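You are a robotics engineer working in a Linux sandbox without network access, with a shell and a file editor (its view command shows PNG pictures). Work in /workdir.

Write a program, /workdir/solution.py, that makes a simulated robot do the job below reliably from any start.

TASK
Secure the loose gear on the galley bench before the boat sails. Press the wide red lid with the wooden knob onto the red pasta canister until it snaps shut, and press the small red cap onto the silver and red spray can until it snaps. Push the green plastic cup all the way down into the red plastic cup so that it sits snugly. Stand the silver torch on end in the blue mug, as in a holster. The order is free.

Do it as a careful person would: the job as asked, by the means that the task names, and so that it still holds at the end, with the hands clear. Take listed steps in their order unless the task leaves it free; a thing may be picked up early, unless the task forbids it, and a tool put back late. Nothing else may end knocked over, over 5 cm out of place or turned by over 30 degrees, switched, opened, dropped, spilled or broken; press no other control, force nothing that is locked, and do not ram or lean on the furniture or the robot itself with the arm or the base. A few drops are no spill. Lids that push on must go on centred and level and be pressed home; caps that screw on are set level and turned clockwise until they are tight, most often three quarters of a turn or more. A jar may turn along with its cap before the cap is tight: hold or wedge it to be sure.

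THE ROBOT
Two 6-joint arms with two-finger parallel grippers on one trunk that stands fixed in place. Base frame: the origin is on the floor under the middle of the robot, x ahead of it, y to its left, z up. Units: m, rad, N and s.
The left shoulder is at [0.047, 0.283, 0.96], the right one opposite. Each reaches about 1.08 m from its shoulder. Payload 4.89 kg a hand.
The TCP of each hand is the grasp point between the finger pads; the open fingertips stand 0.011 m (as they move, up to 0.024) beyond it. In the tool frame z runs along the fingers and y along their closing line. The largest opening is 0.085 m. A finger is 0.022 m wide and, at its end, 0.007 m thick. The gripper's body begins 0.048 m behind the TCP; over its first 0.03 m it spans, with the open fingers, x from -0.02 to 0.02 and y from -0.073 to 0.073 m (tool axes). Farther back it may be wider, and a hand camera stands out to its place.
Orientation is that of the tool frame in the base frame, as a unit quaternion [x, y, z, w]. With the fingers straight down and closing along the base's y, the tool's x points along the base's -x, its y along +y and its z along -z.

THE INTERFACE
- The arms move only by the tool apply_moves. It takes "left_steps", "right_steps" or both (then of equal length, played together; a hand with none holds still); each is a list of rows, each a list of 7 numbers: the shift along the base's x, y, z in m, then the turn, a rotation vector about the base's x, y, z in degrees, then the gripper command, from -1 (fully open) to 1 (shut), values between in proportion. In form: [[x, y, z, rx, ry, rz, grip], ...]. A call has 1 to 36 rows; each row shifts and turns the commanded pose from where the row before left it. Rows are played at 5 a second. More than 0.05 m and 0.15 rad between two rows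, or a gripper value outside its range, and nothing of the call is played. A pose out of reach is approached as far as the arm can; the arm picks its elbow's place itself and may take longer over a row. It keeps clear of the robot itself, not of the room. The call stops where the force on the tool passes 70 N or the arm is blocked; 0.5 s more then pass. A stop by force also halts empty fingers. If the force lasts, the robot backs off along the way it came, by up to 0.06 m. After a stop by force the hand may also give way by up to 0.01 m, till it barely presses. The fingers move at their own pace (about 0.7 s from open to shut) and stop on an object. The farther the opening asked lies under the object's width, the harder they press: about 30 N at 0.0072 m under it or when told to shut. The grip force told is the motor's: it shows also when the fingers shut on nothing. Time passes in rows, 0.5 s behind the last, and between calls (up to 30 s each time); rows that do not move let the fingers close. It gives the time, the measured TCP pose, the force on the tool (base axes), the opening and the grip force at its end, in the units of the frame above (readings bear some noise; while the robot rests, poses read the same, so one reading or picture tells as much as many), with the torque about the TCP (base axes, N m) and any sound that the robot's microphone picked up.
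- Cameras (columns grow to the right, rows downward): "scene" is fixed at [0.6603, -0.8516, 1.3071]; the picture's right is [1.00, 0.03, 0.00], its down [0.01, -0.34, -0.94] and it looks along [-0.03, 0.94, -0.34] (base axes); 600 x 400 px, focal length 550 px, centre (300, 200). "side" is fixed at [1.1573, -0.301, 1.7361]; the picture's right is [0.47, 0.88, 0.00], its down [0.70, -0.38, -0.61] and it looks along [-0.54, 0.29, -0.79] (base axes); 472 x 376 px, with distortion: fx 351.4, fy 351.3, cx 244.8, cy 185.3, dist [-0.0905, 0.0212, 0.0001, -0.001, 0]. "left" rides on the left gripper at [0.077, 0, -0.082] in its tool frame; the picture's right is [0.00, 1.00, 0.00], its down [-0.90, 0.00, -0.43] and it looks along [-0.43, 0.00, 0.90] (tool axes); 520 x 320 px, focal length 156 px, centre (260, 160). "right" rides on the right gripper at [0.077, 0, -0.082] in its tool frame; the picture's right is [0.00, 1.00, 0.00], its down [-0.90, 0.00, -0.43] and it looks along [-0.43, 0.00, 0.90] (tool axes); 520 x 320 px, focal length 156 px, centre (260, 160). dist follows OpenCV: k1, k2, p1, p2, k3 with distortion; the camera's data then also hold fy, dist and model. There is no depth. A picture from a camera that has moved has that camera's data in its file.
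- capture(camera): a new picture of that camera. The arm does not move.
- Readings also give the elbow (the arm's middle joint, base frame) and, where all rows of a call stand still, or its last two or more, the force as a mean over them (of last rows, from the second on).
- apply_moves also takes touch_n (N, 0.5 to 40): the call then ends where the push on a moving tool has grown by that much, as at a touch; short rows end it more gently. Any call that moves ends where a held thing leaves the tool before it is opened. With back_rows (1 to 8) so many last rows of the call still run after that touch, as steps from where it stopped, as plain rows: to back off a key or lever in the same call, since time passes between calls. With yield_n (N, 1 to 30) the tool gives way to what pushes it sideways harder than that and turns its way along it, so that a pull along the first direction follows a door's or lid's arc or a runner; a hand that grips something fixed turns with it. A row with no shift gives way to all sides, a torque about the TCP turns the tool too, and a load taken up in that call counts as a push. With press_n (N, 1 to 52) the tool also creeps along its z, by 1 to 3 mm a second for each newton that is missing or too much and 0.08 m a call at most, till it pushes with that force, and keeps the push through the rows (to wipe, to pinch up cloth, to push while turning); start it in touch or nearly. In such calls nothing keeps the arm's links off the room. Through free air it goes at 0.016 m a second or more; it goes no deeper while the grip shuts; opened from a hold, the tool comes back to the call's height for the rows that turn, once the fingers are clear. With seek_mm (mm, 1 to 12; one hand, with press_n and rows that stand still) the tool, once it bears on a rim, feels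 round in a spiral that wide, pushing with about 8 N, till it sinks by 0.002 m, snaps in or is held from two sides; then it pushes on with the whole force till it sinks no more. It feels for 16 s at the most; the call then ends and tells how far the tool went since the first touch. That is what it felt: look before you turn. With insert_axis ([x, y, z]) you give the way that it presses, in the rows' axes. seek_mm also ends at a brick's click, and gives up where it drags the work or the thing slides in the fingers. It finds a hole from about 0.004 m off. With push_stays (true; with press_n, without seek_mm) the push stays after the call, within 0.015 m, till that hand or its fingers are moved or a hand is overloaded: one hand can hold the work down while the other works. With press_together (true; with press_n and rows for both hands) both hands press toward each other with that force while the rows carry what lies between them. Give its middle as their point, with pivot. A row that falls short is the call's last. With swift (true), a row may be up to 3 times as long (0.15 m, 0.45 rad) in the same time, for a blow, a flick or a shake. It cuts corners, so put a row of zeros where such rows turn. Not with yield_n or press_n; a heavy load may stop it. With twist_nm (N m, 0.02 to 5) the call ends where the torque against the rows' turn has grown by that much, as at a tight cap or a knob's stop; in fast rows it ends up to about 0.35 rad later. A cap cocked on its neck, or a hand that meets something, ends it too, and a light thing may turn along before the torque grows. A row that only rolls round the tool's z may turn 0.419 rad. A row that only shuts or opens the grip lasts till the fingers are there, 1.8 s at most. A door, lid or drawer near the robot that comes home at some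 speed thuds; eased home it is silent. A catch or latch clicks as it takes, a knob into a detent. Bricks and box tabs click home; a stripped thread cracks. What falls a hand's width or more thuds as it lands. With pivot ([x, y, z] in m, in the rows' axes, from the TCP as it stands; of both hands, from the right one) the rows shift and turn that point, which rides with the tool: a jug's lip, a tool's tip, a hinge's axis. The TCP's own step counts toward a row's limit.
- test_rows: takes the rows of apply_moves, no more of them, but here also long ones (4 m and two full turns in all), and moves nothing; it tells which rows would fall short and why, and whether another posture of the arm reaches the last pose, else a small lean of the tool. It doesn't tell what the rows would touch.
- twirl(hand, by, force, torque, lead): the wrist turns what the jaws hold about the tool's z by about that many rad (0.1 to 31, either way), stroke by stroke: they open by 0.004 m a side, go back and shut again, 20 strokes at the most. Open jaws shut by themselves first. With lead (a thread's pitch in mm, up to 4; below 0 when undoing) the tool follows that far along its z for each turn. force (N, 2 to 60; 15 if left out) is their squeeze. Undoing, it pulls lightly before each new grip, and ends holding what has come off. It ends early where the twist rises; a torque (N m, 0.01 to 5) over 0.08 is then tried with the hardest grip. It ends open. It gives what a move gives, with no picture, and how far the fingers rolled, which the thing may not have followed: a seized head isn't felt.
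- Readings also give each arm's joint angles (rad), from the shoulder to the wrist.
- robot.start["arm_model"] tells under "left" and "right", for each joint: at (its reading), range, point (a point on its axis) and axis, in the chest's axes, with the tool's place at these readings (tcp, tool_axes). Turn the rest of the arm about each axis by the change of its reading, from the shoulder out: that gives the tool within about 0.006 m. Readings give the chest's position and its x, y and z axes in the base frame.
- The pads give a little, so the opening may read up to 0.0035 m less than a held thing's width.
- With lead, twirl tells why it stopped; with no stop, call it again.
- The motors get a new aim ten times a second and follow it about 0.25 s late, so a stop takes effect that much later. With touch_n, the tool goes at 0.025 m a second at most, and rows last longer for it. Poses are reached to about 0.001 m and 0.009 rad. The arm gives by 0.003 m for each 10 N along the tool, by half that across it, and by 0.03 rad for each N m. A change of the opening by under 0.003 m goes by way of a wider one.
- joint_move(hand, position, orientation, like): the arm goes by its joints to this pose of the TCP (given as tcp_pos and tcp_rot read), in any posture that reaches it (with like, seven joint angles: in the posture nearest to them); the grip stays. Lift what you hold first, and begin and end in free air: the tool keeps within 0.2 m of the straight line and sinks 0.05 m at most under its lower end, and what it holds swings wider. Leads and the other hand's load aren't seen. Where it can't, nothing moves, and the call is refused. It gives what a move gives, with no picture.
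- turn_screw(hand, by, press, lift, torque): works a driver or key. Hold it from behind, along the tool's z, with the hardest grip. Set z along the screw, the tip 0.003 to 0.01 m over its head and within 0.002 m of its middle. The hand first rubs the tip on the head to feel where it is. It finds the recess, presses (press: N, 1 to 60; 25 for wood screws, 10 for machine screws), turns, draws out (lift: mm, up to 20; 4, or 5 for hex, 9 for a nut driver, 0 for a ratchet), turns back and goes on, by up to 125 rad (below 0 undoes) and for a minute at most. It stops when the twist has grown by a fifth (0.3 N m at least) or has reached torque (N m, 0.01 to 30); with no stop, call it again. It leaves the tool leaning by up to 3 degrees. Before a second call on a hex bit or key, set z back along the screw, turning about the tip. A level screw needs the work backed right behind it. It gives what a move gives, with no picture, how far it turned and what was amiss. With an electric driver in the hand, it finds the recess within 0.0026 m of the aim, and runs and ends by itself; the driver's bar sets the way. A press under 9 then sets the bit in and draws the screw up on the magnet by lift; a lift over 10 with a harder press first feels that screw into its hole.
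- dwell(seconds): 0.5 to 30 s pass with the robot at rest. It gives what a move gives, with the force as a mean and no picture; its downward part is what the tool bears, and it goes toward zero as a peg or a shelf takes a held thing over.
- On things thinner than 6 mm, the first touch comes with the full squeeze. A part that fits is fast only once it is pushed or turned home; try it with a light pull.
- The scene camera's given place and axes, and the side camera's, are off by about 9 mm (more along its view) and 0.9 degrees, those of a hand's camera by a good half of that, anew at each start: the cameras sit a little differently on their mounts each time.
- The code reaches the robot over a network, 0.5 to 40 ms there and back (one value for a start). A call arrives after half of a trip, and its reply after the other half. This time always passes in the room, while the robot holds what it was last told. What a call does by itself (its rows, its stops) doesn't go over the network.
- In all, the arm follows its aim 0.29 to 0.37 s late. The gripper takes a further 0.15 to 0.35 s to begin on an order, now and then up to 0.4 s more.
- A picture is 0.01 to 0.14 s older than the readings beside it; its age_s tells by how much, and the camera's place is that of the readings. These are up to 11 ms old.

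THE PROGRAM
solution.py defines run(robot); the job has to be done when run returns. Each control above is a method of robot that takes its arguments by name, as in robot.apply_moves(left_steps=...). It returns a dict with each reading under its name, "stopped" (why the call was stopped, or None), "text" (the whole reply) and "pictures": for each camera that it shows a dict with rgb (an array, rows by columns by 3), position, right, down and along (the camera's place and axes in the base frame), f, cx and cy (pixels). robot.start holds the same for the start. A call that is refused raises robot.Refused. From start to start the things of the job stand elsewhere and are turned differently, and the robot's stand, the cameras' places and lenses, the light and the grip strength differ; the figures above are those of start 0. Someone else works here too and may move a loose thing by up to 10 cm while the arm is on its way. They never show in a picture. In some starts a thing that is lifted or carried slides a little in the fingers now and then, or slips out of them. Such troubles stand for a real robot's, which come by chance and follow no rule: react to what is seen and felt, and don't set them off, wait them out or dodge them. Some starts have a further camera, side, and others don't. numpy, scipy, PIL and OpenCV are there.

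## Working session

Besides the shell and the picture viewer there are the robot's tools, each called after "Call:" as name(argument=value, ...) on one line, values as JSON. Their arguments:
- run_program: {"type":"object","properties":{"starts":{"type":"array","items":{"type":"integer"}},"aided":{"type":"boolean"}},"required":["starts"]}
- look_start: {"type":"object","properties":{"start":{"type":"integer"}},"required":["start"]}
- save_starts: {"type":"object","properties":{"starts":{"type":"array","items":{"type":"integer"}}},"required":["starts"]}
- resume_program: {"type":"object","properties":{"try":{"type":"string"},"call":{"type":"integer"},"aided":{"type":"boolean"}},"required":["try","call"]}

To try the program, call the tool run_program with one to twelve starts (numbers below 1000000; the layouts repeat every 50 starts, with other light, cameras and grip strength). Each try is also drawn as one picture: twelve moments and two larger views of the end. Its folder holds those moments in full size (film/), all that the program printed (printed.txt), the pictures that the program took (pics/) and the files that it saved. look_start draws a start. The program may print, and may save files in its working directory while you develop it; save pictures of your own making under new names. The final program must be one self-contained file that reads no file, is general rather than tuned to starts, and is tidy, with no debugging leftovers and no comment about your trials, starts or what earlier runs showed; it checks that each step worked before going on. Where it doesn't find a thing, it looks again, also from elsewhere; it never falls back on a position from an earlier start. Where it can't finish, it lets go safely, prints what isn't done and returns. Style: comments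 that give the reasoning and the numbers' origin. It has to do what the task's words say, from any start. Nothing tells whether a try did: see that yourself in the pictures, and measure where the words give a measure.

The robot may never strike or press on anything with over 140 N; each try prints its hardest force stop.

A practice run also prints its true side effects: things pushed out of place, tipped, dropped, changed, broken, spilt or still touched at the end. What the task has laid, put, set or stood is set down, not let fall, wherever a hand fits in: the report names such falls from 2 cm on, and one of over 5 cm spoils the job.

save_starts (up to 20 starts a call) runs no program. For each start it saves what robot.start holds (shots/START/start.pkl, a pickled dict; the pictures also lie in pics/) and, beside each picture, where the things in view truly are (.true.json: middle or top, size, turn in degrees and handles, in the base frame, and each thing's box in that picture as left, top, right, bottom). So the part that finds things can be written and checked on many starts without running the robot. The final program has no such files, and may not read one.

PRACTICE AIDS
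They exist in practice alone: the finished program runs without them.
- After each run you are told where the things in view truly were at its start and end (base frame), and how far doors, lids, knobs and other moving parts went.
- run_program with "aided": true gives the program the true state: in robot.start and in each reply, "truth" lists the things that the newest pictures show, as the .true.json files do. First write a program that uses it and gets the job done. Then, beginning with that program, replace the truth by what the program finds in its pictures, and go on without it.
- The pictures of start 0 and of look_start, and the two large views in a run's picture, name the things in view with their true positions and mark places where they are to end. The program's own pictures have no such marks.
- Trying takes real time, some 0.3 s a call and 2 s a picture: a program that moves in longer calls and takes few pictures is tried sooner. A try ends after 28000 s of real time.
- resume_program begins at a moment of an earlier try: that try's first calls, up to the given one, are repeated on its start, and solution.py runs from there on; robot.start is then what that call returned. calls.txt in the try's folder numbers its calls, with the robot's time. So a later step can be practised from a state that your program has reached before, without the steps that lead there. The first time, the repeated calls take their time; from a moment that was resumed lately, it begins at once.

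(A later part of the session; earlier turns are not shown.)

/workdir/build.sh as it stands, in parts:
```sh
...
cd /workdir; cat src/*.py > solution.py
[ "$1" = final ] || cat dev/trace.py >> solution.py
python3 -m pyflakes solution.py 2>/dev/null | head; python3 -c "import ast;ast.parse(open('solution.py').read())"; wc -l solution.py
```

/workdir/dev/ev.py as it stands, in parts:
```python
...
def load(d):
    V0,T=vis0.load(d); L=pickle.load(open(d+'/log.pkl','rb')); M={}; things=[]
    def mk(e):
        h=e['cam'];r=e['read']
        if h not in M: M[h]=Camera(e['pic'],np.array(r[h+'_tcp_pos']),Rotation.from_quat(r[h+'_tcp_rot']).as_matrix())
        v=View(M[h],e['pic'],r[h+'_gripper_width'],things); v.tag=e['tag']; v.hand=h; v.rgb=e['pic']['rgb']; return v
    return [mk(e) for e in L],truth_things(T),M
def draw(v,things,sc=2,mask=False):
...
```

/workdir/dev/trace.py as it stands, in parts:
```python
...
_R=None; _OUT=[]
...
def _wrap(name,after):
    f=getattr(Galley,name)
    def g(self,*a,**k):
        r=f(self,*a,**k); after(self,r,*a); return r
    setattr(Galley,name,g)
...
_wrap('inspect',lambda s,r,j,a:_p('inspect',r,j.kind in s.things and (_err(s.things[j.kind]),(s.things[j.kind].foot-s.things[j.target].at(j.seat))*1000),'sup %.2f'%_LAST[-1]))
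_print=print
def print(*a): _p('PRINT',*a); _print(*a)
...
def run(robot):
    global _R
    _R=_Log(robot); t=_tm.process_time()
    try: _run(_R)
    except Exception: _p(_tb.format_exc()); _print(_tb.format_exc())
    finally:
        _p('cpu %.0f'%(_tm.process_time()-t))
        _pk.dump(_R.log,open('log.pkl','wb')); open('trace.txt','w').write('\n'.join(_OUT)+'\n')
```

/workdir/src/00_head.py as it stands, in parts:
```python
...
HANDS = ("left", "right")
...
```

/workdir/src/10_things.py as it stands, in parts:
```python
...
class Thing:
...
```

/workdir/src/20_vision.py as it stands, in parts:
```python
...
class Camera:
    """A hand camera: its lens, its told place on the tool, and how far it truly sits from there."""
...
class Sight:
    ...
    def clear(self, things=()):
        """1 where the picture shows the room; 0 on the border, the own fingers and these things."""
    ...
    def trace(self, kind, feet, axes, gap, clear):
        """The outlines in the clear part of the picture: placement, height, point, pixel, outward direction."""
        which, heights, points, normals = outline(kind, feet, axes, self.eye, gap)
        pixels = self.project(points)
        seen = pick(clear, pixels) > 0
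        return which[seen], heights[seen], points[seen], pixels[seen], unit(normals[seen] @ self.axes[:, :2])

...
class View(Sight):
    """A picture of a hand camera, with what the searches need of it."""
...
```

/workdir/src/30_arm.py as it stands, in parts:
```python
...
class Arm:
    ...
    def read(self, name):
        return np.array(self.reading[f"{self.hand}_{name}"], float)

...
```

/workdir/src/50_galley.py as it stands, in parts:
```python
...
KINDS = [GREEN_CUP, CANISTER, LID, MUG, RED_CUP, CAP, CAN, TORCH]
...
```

View /workdir/runs/010_start3/film.png

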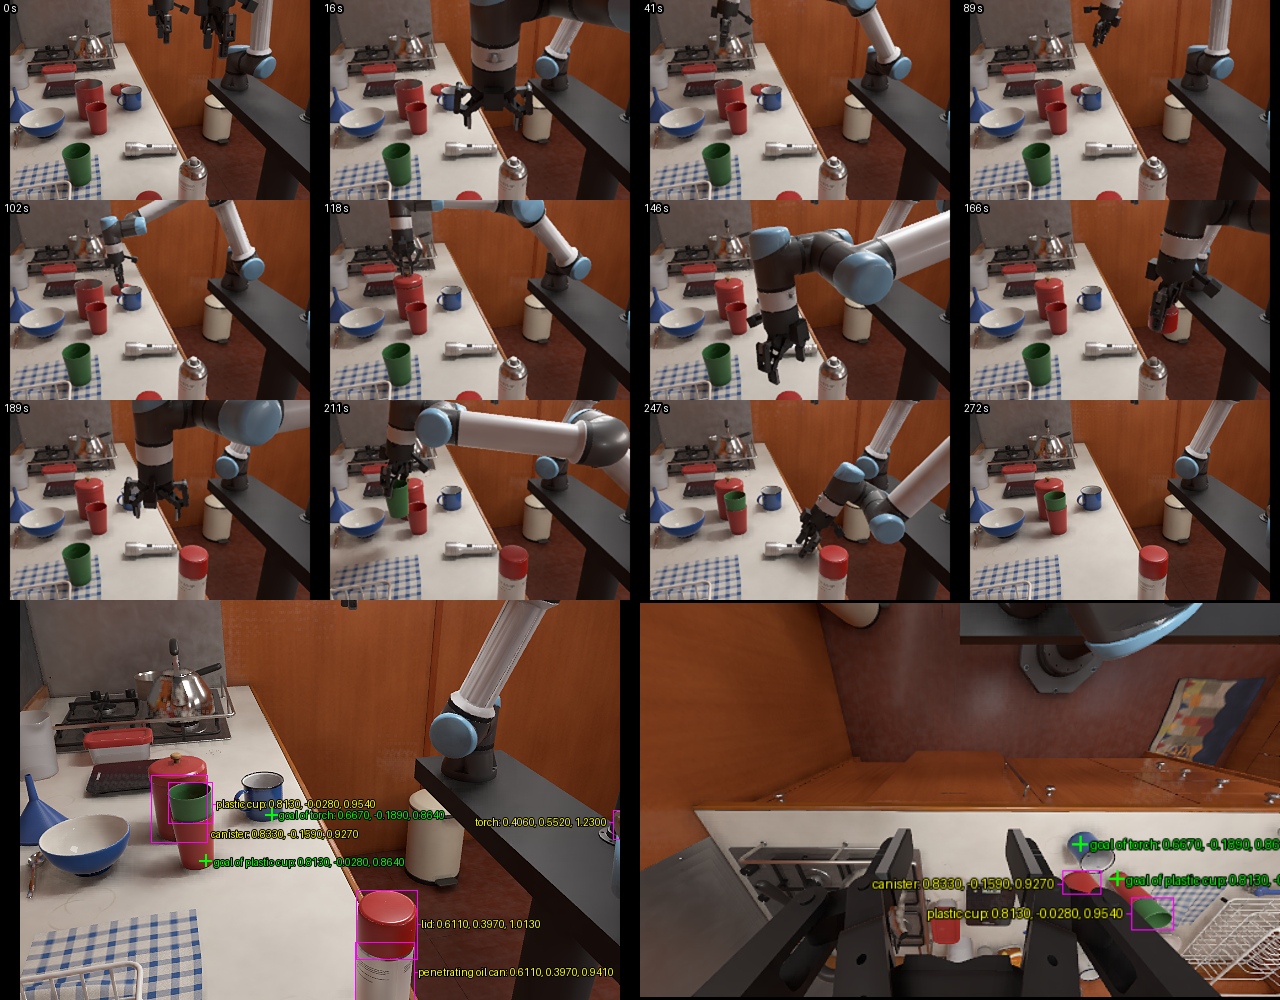

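```bash
cd /workdir; python3 - <<'E'
s=open('dev/trace.py').read()
s=s.replace("_print=print","""_STATE={}
def _st(s,v,a): _STATE[len(_R.log)-1]=dict(hand=a.hand,err=a.camera.error.copy(),opening=a.opening,held=a.held and a.held.kind.name,things=[(t.kind.name,t.foot,t.axis) for t in v.things])
_wrap('look',_st)
_print=print""").replace("_pk.dump(_R.log,open('log.pkl','wb'))","_pk.dump((_R.log,_STATE),open('log.pkl','wb'))")
open('dev/trace.py','w').write(s)
E
cat >> dev/ev.py <<'E'
class Run:
    def __init__(s,d):
        d=sorted(glob.glob('/workdir/runs/'+d+'*'))[-1]; s.log=pickle.load(open(d+'/log.pkl','rb')); s.state={}
        if isinstance(s.log,tuple): s.log,s.state=s.log
        r=s.rep(0); s.cams={h:Camera(r['pictures'][h],np.array(r[h+'_tcp_pos']),Rotation.from_quat(r[h+'_tcp_rot']).as_matrix()) for h in HANDS}
        if s.state:
            for st in s.state.values(): s.cams[st['hand']].error=st['err'].copy()
    def rep(s,i):
        r=dict(s.log[i][2])
        if r.get('pictures'): r['pictures']={c:{**p,'rgb':cv2.imdecode(p['rgb'],1)} for c,p in r['pictures'].items()}
        return r
    def view(s,i):
        h=s.log[i][1]['camera']; pic=s.rep(i)['pictures'][h]; j=i
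        while s.log[j][0]=='capture': j-=1
        names={k.name:k for k in KINDS}; st=s.state.get(i,{})
        v=View(s.cams[h],pic,s.log[j][2][h+'_gripper_width'],[Thing(names[n],f,a) for n,f,a in st.get('things',[])]); v.rgb=pic['rgb']; v.truth=s.log[i][2].get('truth'); v.hand=h
        v.get=lambda k:[t for t in v.things if t.kind is k][0]
        return v
E
cat > show.py <<'E'
exec(open('/workdir/dev/ev.py').read())
ims=[]
for a in sys.argv[1:]:
    d,calls=a.split(':'); R=Run(d)
    for c in calls.split(','):
        v=R.view(int(c)); im=draw(v,v.things,1.6); cv2.putText(im,d+':'+c,(5,20),0,.6,(255,255,0),2); ims.append(im)
if len(ims)%2 and len(ims)>1: ims.append(ims[0]*0)
cv2.imwrite('/workdir/v/c.png',np.vstack([np.hstack(ims[i:i+2]) for i in range(0,len(ims),2)]))
E
python3 show.py 010:109,104,61,29
```

```text
(no output)
```

View /workdir/v/c.png

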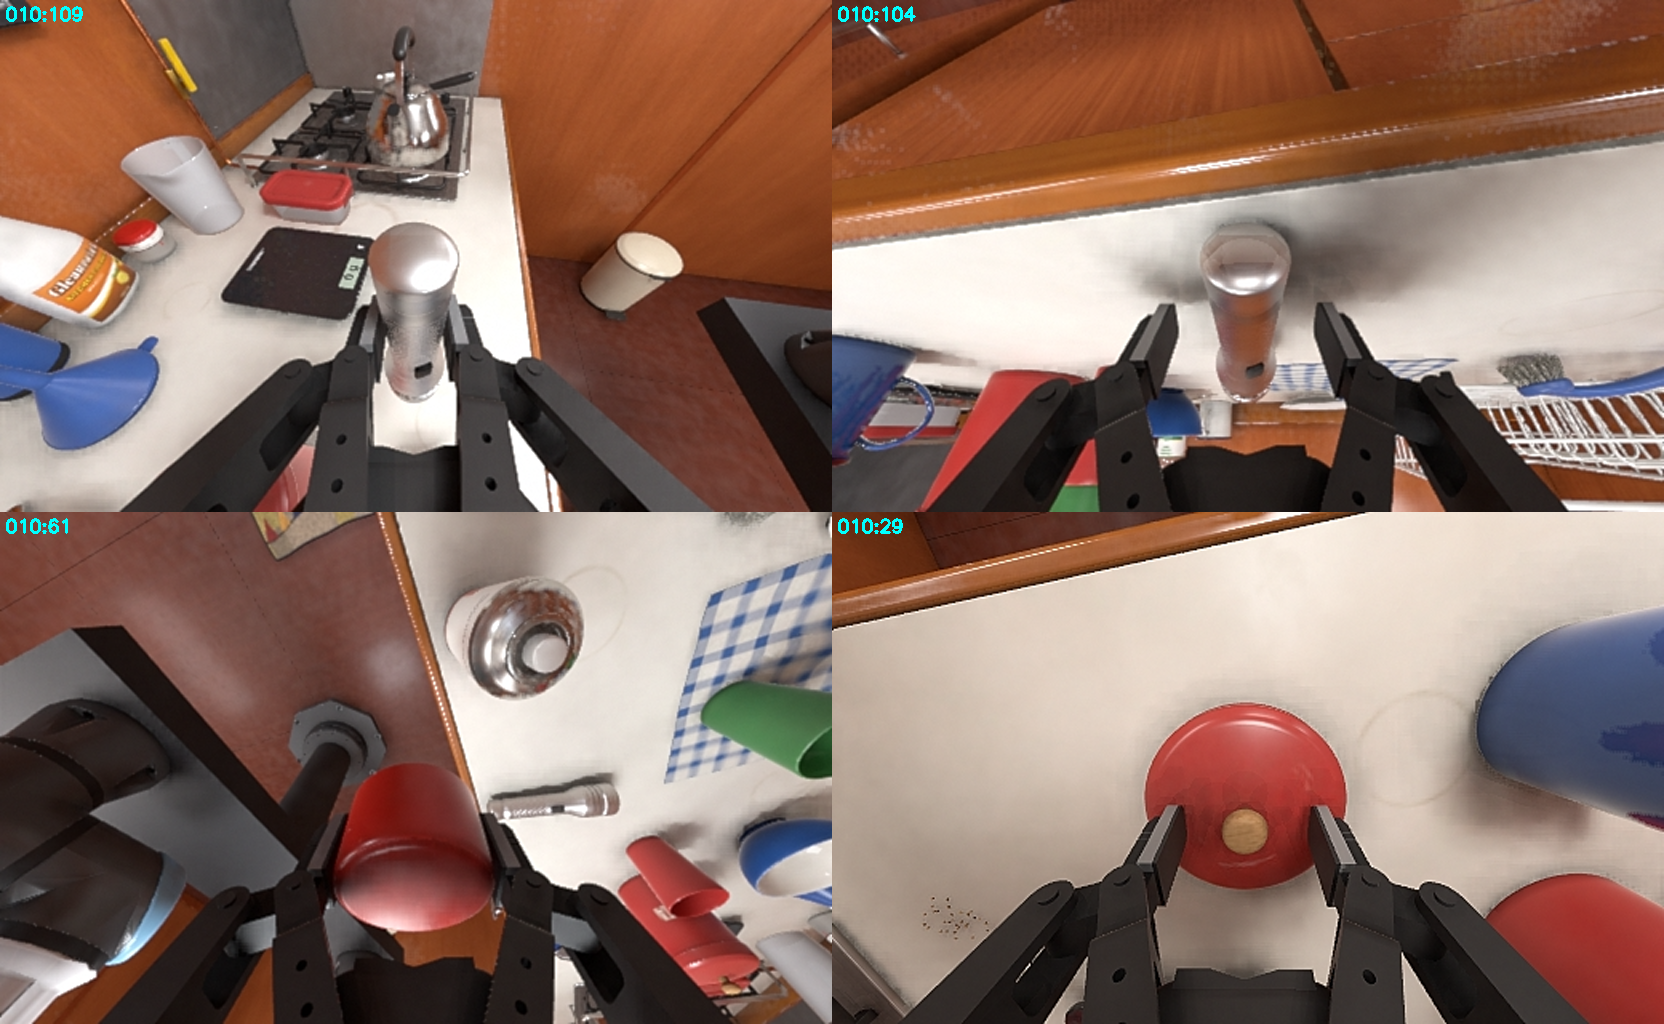

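```bash
cd /workdir; cat > /tmp/t2.py <<'E'
exec(open('/workdir/dev/ev.py').read())
R=Run('010'); ims=[]
for c in (109,34,61,29,2,84):
    v=R.view(c); h=v.hand; v.camera.error[:]=np.array([0.3,-2.7,-6.7,6.5,6.3,6.4] if h=='left' else [1.2,.6,1.1,-2.3,-6,-1.8])/1000
    im=cv2.resize(v.rgb[:,:,::-1].copy(),None,fx=1.6,fy=1.6); m=cv2.resize(v.clear(),None,fx=1.6,fy=1.6,interpolation=0)
    im[cv2.morphologyEx(m,cv2.MORPH_GRADIENT,np.ones((2,2)))>0]=(0,255,0); ims.append(im[200:])
cv2.imwrite('v/c.png',np.vstack([np.hstack(ims[i:i+2]) for i in range(0,6,2)]))
E
python3 /tmp/t2.py
```

```text
Traceback (most recent call last):
  File "/tmp/t2.py", line 4, in <module>
    v=R.view(c); h=v.hand; v.camera.error[:]=np.array([0.3,-2.7,-6.7,6.5,6.3,6.4] if h=='left' else [1.2,.6,1.1,-2.3,-6,-1.8])/1000
  File "<string>", line 34, in view
KeyError: 'camera'
```

View /workdir/v/c.png

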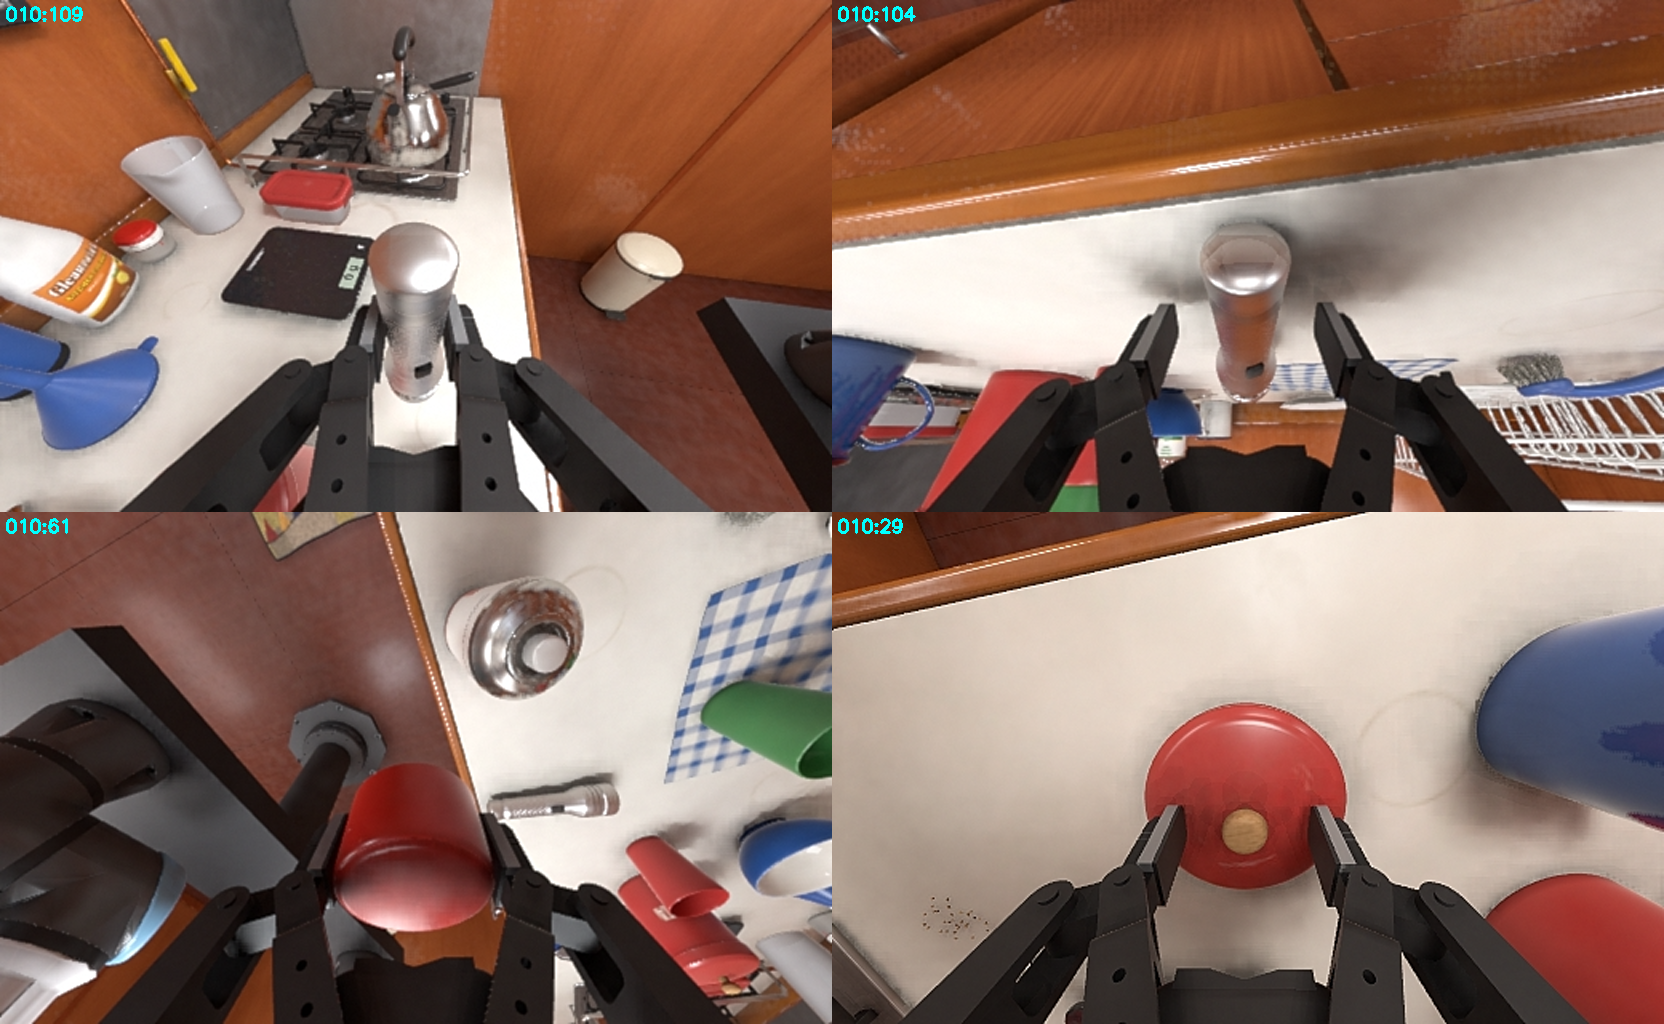

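```bash
cd /workdir; sed -i 's/(109,34,61,29,2,84)/(109,34,104,29,75,84)/' /tmp/t2.py; python3 /tmp/t2.py && echo ok
```

```text
ok
```

View /workdir/v/c.png

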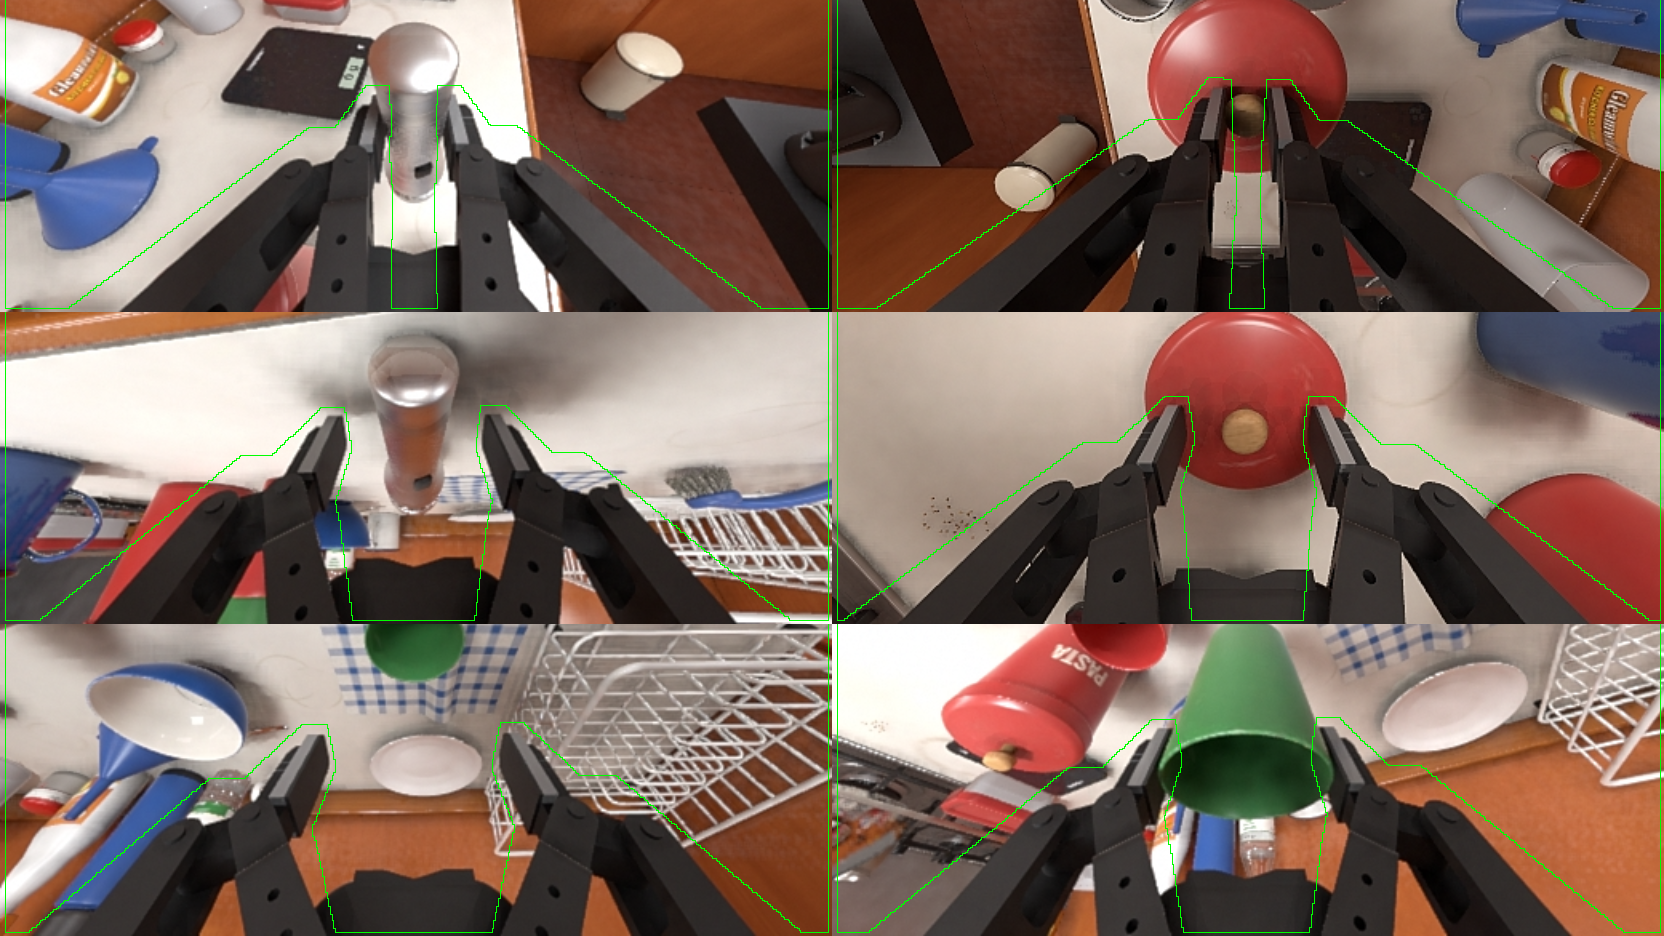

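```bash
cd /workdir && ls -la . src dev runs && cat build.sh && cat src/00_head.py src/10_things.py
```

```text
.:
total 120
drwxr-xr-x  9 agent agent  4096 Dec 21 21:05 .
drwxr-xr-x 22 root  root   4096 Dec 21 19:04 ..
-rwxr-xr-x  1 agent agent   237 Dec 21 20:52 build.sh
-rw-r--r--  1 agent agent   592 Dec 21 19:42 crop.py
drwxr-xr-x  2 agent agent  4096 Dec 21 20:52 dev
-rw-r--r--  1 agent agent  1626 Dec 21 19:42 hand.py
-rw-r--r--  1 agent agent   556 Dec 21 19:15 mont.py
drwxr-xr-x  2 agent agent  4096 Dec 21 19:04 pics
drwxr-xr-x 12 agent agent  4096 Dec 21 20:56 runs
drwxr-xr-x 52 agent agent  4096 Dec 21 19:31 shots
-rw-r--r--  1 agent agent   400 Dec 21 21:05 show.py
-rw-r--r--  1 agent agent 60522 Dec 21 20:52 solution.py
drwxr-xr-x  2 agent agent  4096 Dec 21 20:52 src
drwxr-xr-x  3 agent agent  4096 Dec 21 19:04 start0
-rw-r--r--  1 agent agent  1101 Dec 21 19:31 summ.py
drwxr-xr-x  2 agent agent  4096 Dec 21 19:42 v

dev:
total 48
drwxr-xr-x 2 agent agent 4096 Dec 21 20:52 .
drwxr-xr-x 9 agent agent 4096 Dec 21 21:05 ..
-rw-r--r-- 1 agent agent 2918 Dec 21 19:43 base.py
-rw-r--r-- 1 agent agent 6470 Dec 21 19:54 collect.py
-rw-r--r-- 1 agent agent 2307 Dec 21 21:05 ev.py
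-rw-r--r-- 1 agent agent  756 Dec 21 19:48 kin.py
-rw-r--r-- 1 agent agent  493 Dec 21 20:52 layouts.py
-rw-r--r-- 1 agent agent  701 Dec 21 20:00 m0.pkl
-rw-r--r-- 1 agent agent 3707 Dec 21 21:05 trace.py
-rw-r--r-- 1 agent agent 5002 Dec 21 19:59 vis0.py

runs:
total 48
drwxr-xr-x 12 agent agent 4096 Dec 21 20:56 .
drwxr-xr-x  9 agent agent 4096 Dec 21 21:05 ..
drwxr-xr-x  4 agent agent 4096 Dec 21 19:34 004_start3
drwxr-xr-x  4 agent agent 4096 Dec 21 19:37 005_start3
drwxr-xr-x  4 agent agent 4096 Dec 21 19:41 006_start3
drwxr-xr-x  4 agent agent 4096 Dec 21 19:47 007_start3
drwxr-xr-x  4 agent agent 4096 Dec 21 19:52 008_start4
drwxr-xr-x  4 agent agent 4096 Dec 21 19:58 009_start10
drwxr-xr-x  4 agent agent 4096 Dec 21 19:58 009_start18
drwxr-xr-x  4 agent agent 4096 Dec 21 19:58 009_start35
drwxr-xr-x  4 agent agent 4096 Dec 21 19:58 009_start5
drwxr-xr-x  4 agent agent 4096 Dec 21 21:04 010_start3

src:
total 76
drwxr-xr-x 2 agent agent  4096 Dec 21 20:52 .
drwxr-xr-x 9 agent agent  4096 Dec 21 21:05 ..
-rw-r--r-- 1 agent agent  1461 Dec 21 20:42 00_head.py
-rw-r--r-- 1 agent agent  6528 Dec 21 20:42 10_things.py
-rw-r--r-- 1 agent agent 17645 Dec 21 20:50 20_vision.py
-rw-r--r-- 1 agent agent  7717 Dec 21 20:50 30_arm.py
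-rw-r--r-- 1 agent agent  6375 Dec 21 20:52 40_plan.py
-rw-r--r-- 1 agent agent 17314 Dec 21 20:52 50_galley.py
#!/bin/bash
cd /workdir; cat src/*.py > solution.py
[ "$1" = final ] || cat dev/trace.py >> solution.py
python3 -m pyflakes solution.py 2>/dev/null | head; python3 -c "import ast;ast.parse(open('solution.py').read())"; wc -l solution.py
"""Secure the loose gear on the galley bench: two snap lids, two cups and a torch.

Every thing of the job is a solid of revolution of known profile.  The hand
cameras find the things by their outlines, and the same outlines calibrate the
cameras' mounts.  Each step then chooses a hand and a grasp that reach and keep
clear, looks again on the way in, measures the thing in the fingers, sets it
down by touch and presses it home.

Units are m, rad and N; places are in the base frame.
"""
from dataclasses import dataclass
from itertools import product

import cv2
import numpy as np
from scipy import ndimage
from scipy.linalg import block_diag
from scipy.spatial.transform import Rotation

BENCH = 0.86                      # height of the bench top
FULL_OPENING = 0.085
UP = np.array([0.0, 0.0, 1.0])
HANDS = ("left", "right")


def unit(v):
    return v / np.maximum(np.linalg.norm(v, axis=-1, keepdims=True), 1e-9)


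def dot(a, b):
    return np.sum(a * b, axis=-1)


def ramp(x, low, high):
    """0 below low, 1 above high and linear between."""
    return np.clip((x - low) / (high - low), 0.0, 1.0)


def turn(rotation_vector):
    return Rotation.from_rotvec(rotation_vector).as_matrix()


def level(angle):
    """The horizontal direction at this angle from the base's x."""
    angle = np.asarray(angle, float)
    return np.stack([np.cos(angle), np.sin(angle), np.zeros_like(angle)], axis=-1)


def bearing(v):
    return np.arctan2(v[1], v[0])


# ---------------------------------------------------------------- the things

class Kind:
    """A solid of revolution.  All its measures are given in mm and kept in m.

    The profile lists (height, radius) from the foot up.  The outline borders on the colour
    up to the height painted.  creases are the profile's corners that show as a line whenever
    they face the camera.  A handle stands out that far, on any side.
    """

    def __init__(self, name, profile, colour, painted=1000, creases=(), handle=0):
        self.name, self.colour, self.creases = name, colour, creases
        self.painted, self.handle = painted / 1000, handle / 1000
        self.z, self.r = np.array(profile, float).T / 1000
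        self.height, self.radius = self.z[-1], self.r.max()
        # Outward normals (axial, radial) of the foot, each band of the wall and the top.
        walls = unit(np.c_[-np.diff(self.r), np.diff(self.z)])
        self.normals = np.vstack([[-1, 0], walls, [1, 0]])


# The profiles are the things' own measures, as their outlines give them from close by.
CUP_PROFILE = [(0, 26), (4, 28.7), (100, 36.4)]
CANISTER = Kind("pasta canister", [(0, 51), (2, 52.8), (135, 52.5)], "red", painted=134, creases=(2,))
LID = Kind("canister lid", [(0, 54.7), (14, 54.8), (19, 50), (26, 5), (32, 5), (35, 9.5), (39, 10.5), (43, 7)],
           "red", painted=20)
CAN = Kind("spray can", [(0, 32), (125.5, 31.9), (138, 26.6), (146, 16), (150, 15.7), (150.1, 8), (161, 7.7)],
           "silver", painted=0, creases=(1, 4))
CAP = Kind("spray can cap", [(0, 31.7), (41, 31.8), (46, 28)], "red")
RED_CUP = Kind("red cup", CUP_PROFILE, "red", creases=(2,))
GREEN_CUP = Kind("green cup", CUP_PROFILE, "green", creases=(2,))
MUG = Kind("blue mug", [(0, 37), (5, 40), (78, 42.4)], "blue", painted=77, creases=(2,), handle=33)
TORCH = Kind("torch", [(0, 21.5), (40, 21.5), (62, 14), (166, 14)], "silver", painted=0)


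@dataclass
class Thing:
    kind: Kind
    foot: np.ndarray      # middle of the foot (of the torch: of its lens)
    axis: np.ndarray      # unit vector from the foot to the top

    def at(self, height):
        return self.foot + height * self.axis

    @property
    def middle(self):
        return self.at(self.kind.height / 2)

    @property
    def upright(self):
        return self.axis[2] > 0.9

    def moved(self, rotation, shift):
        """The same thing after x -> rotation @ x + shift."""
        return Thing(self.kind, rotation @ self.foot + shift, rotation @ self.axis)

    def distance(self, points, with_handle=False):
        """Distance of points from the surface, negative inside; hollows count as solid."""
        offset = points - self.foot
        z = offset @ self.axis
        radial = np.sqrt(np.maximum(dot(offset, offset) - z * z, 0.0))
        beside = radial - np.interp(z, self.kind.z, self.kind.r) - with_handle * self.kind.handle
        beyond = np.maximum(-z, z - self.kind.height)
        return np.hypot(np.maximum(beside, 0), np.maximum(beyond, 0)) + np.minimum(np.maximum(beside, beyond), 0)

    def surface(self):
        """Rings of points on the wall, at most 0.03 apart."""
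        heights = np.linspace(0, self.kind.height, 2 + int(self.kind.height / 0.03))
        ring = level(np.arange(12) * np.pi / 6) @ Rotation.align_vectors([self.axis], [UP])[0].as_matrix().T
        return np.vstack([self.at(h) + np.interp(h, self.kind.z, self.kind.r) * ring for h in heights])


def laid(kind, place, yaw):
    """A thing on its side with its middle over the place and its top toward the yaw."""
    # It rests on the line that touches its profile on both sides of its middle.
    slopes = np.linspace(-0.15, 0.15, 61)
    heights = np.max(kind.r - slopes[:, None] * (kind.z - kind.height / 2), axis=1)
    axis = unit(level(yaw) + slopes[heights.argmin()] * UP)
    return Thing(kind, np.append(place[:2], BENCH + heights.min()) - kind.height / 2 * axis, axis)


def outline(kind, feet, axes, eye, gap):
    """The outlines that an eye sees of many placements of a kind, a point about every gap.

    Gives, for each point: the placement's index, the point's height on the thing, the point,
    and the outward normal of the plane through the eye and the outline there.
    """
    to_eye = eye - feet
    above = dot(to_eye, axes)[:, None]
    toward = to_eye - above * axes
    away = np.maximum(np.linalg.norm(toward, axis=1), 1e-6)[:, None]
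    toward = toward / away
    parts = []      # height, radius, angle from the eye's side, tangent (axial, radial, round), shown

    # A corner of the profile is on the outline where only one of its two faces is seen.
    # Tangents run counterclockwise as the eye sees them.
    for i, (z, r) in enumerate(zip(kind.z, kind.r)):
        lower, upper = kind.normals[i], kind.normals[i + 1]
        if lower[1] * upper[0] - lower[0] * upper[1] < 0:
            continue                                     # a groove hides behind its faces
        count = max(4, int(2 * np.pi * r / gap))
        phi = (np.arange(count) + 0.5) * 2 * np.pi / count
        sees_lower, sees_upper = (n[1] * (away * np.cos(phi) - r) + n[0] * (above - z) > 0 for n in (lower, upper))
        shown = (sees_lower != sees_upper) | (sees_lower & (i in kind.creases))
        parts.append((z, r, phi, 0.0, 0.0, np.where(sees_lower, -1.0, 1.0), shown))
    # A band of the wall is on the outline along the two lines where the sight grazes it.
    for i, (nz, nr) in enumerate(kind.normals[1:-1]):
        dz, dr = kind.z[i + 1] - kind.z[i], kind.r[i + 1] - kind.r[i]
        count = int(round(dz / gap))
        share = (np.arange(count) + 0.5) / max(count, 1)
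        cosine = (kind.r[i] - nz * (above - kind.z[i]) / nr) / away
        for side in (1, -1):
            parts.append((kind.z[i] + share * dz, kind.r[i] + share * dr, side * np.arccos(np.clip(cosine, -1, 1)),
                          side * dz, side * dr, 0.0, np.abs(cosine) < 1))
    *columns, shown = (np.concatenate(c, axis=1) for c in zip(*(np.broadcast_arrays(*p) for p in parts)))
    which = np.nonzero(shown)[0]
    z, r, phi, axial, radial, around = (column[shown][:, None] for column in columns)
    axis, toward, beside = axes[which], toward[which], np.cross(axes, toward)[which]
    cos, sin = np.cos(phi), np.sin(phi)
    outward = cos * toward + sin * beside
    points = feet[which] + z * axis + r * outward
    tangents = axial * axis + radial * outward + around * (cos * beside - sin * toward)
    return which, z[:, 0], points, np.cross(points - eye, tangents)
```

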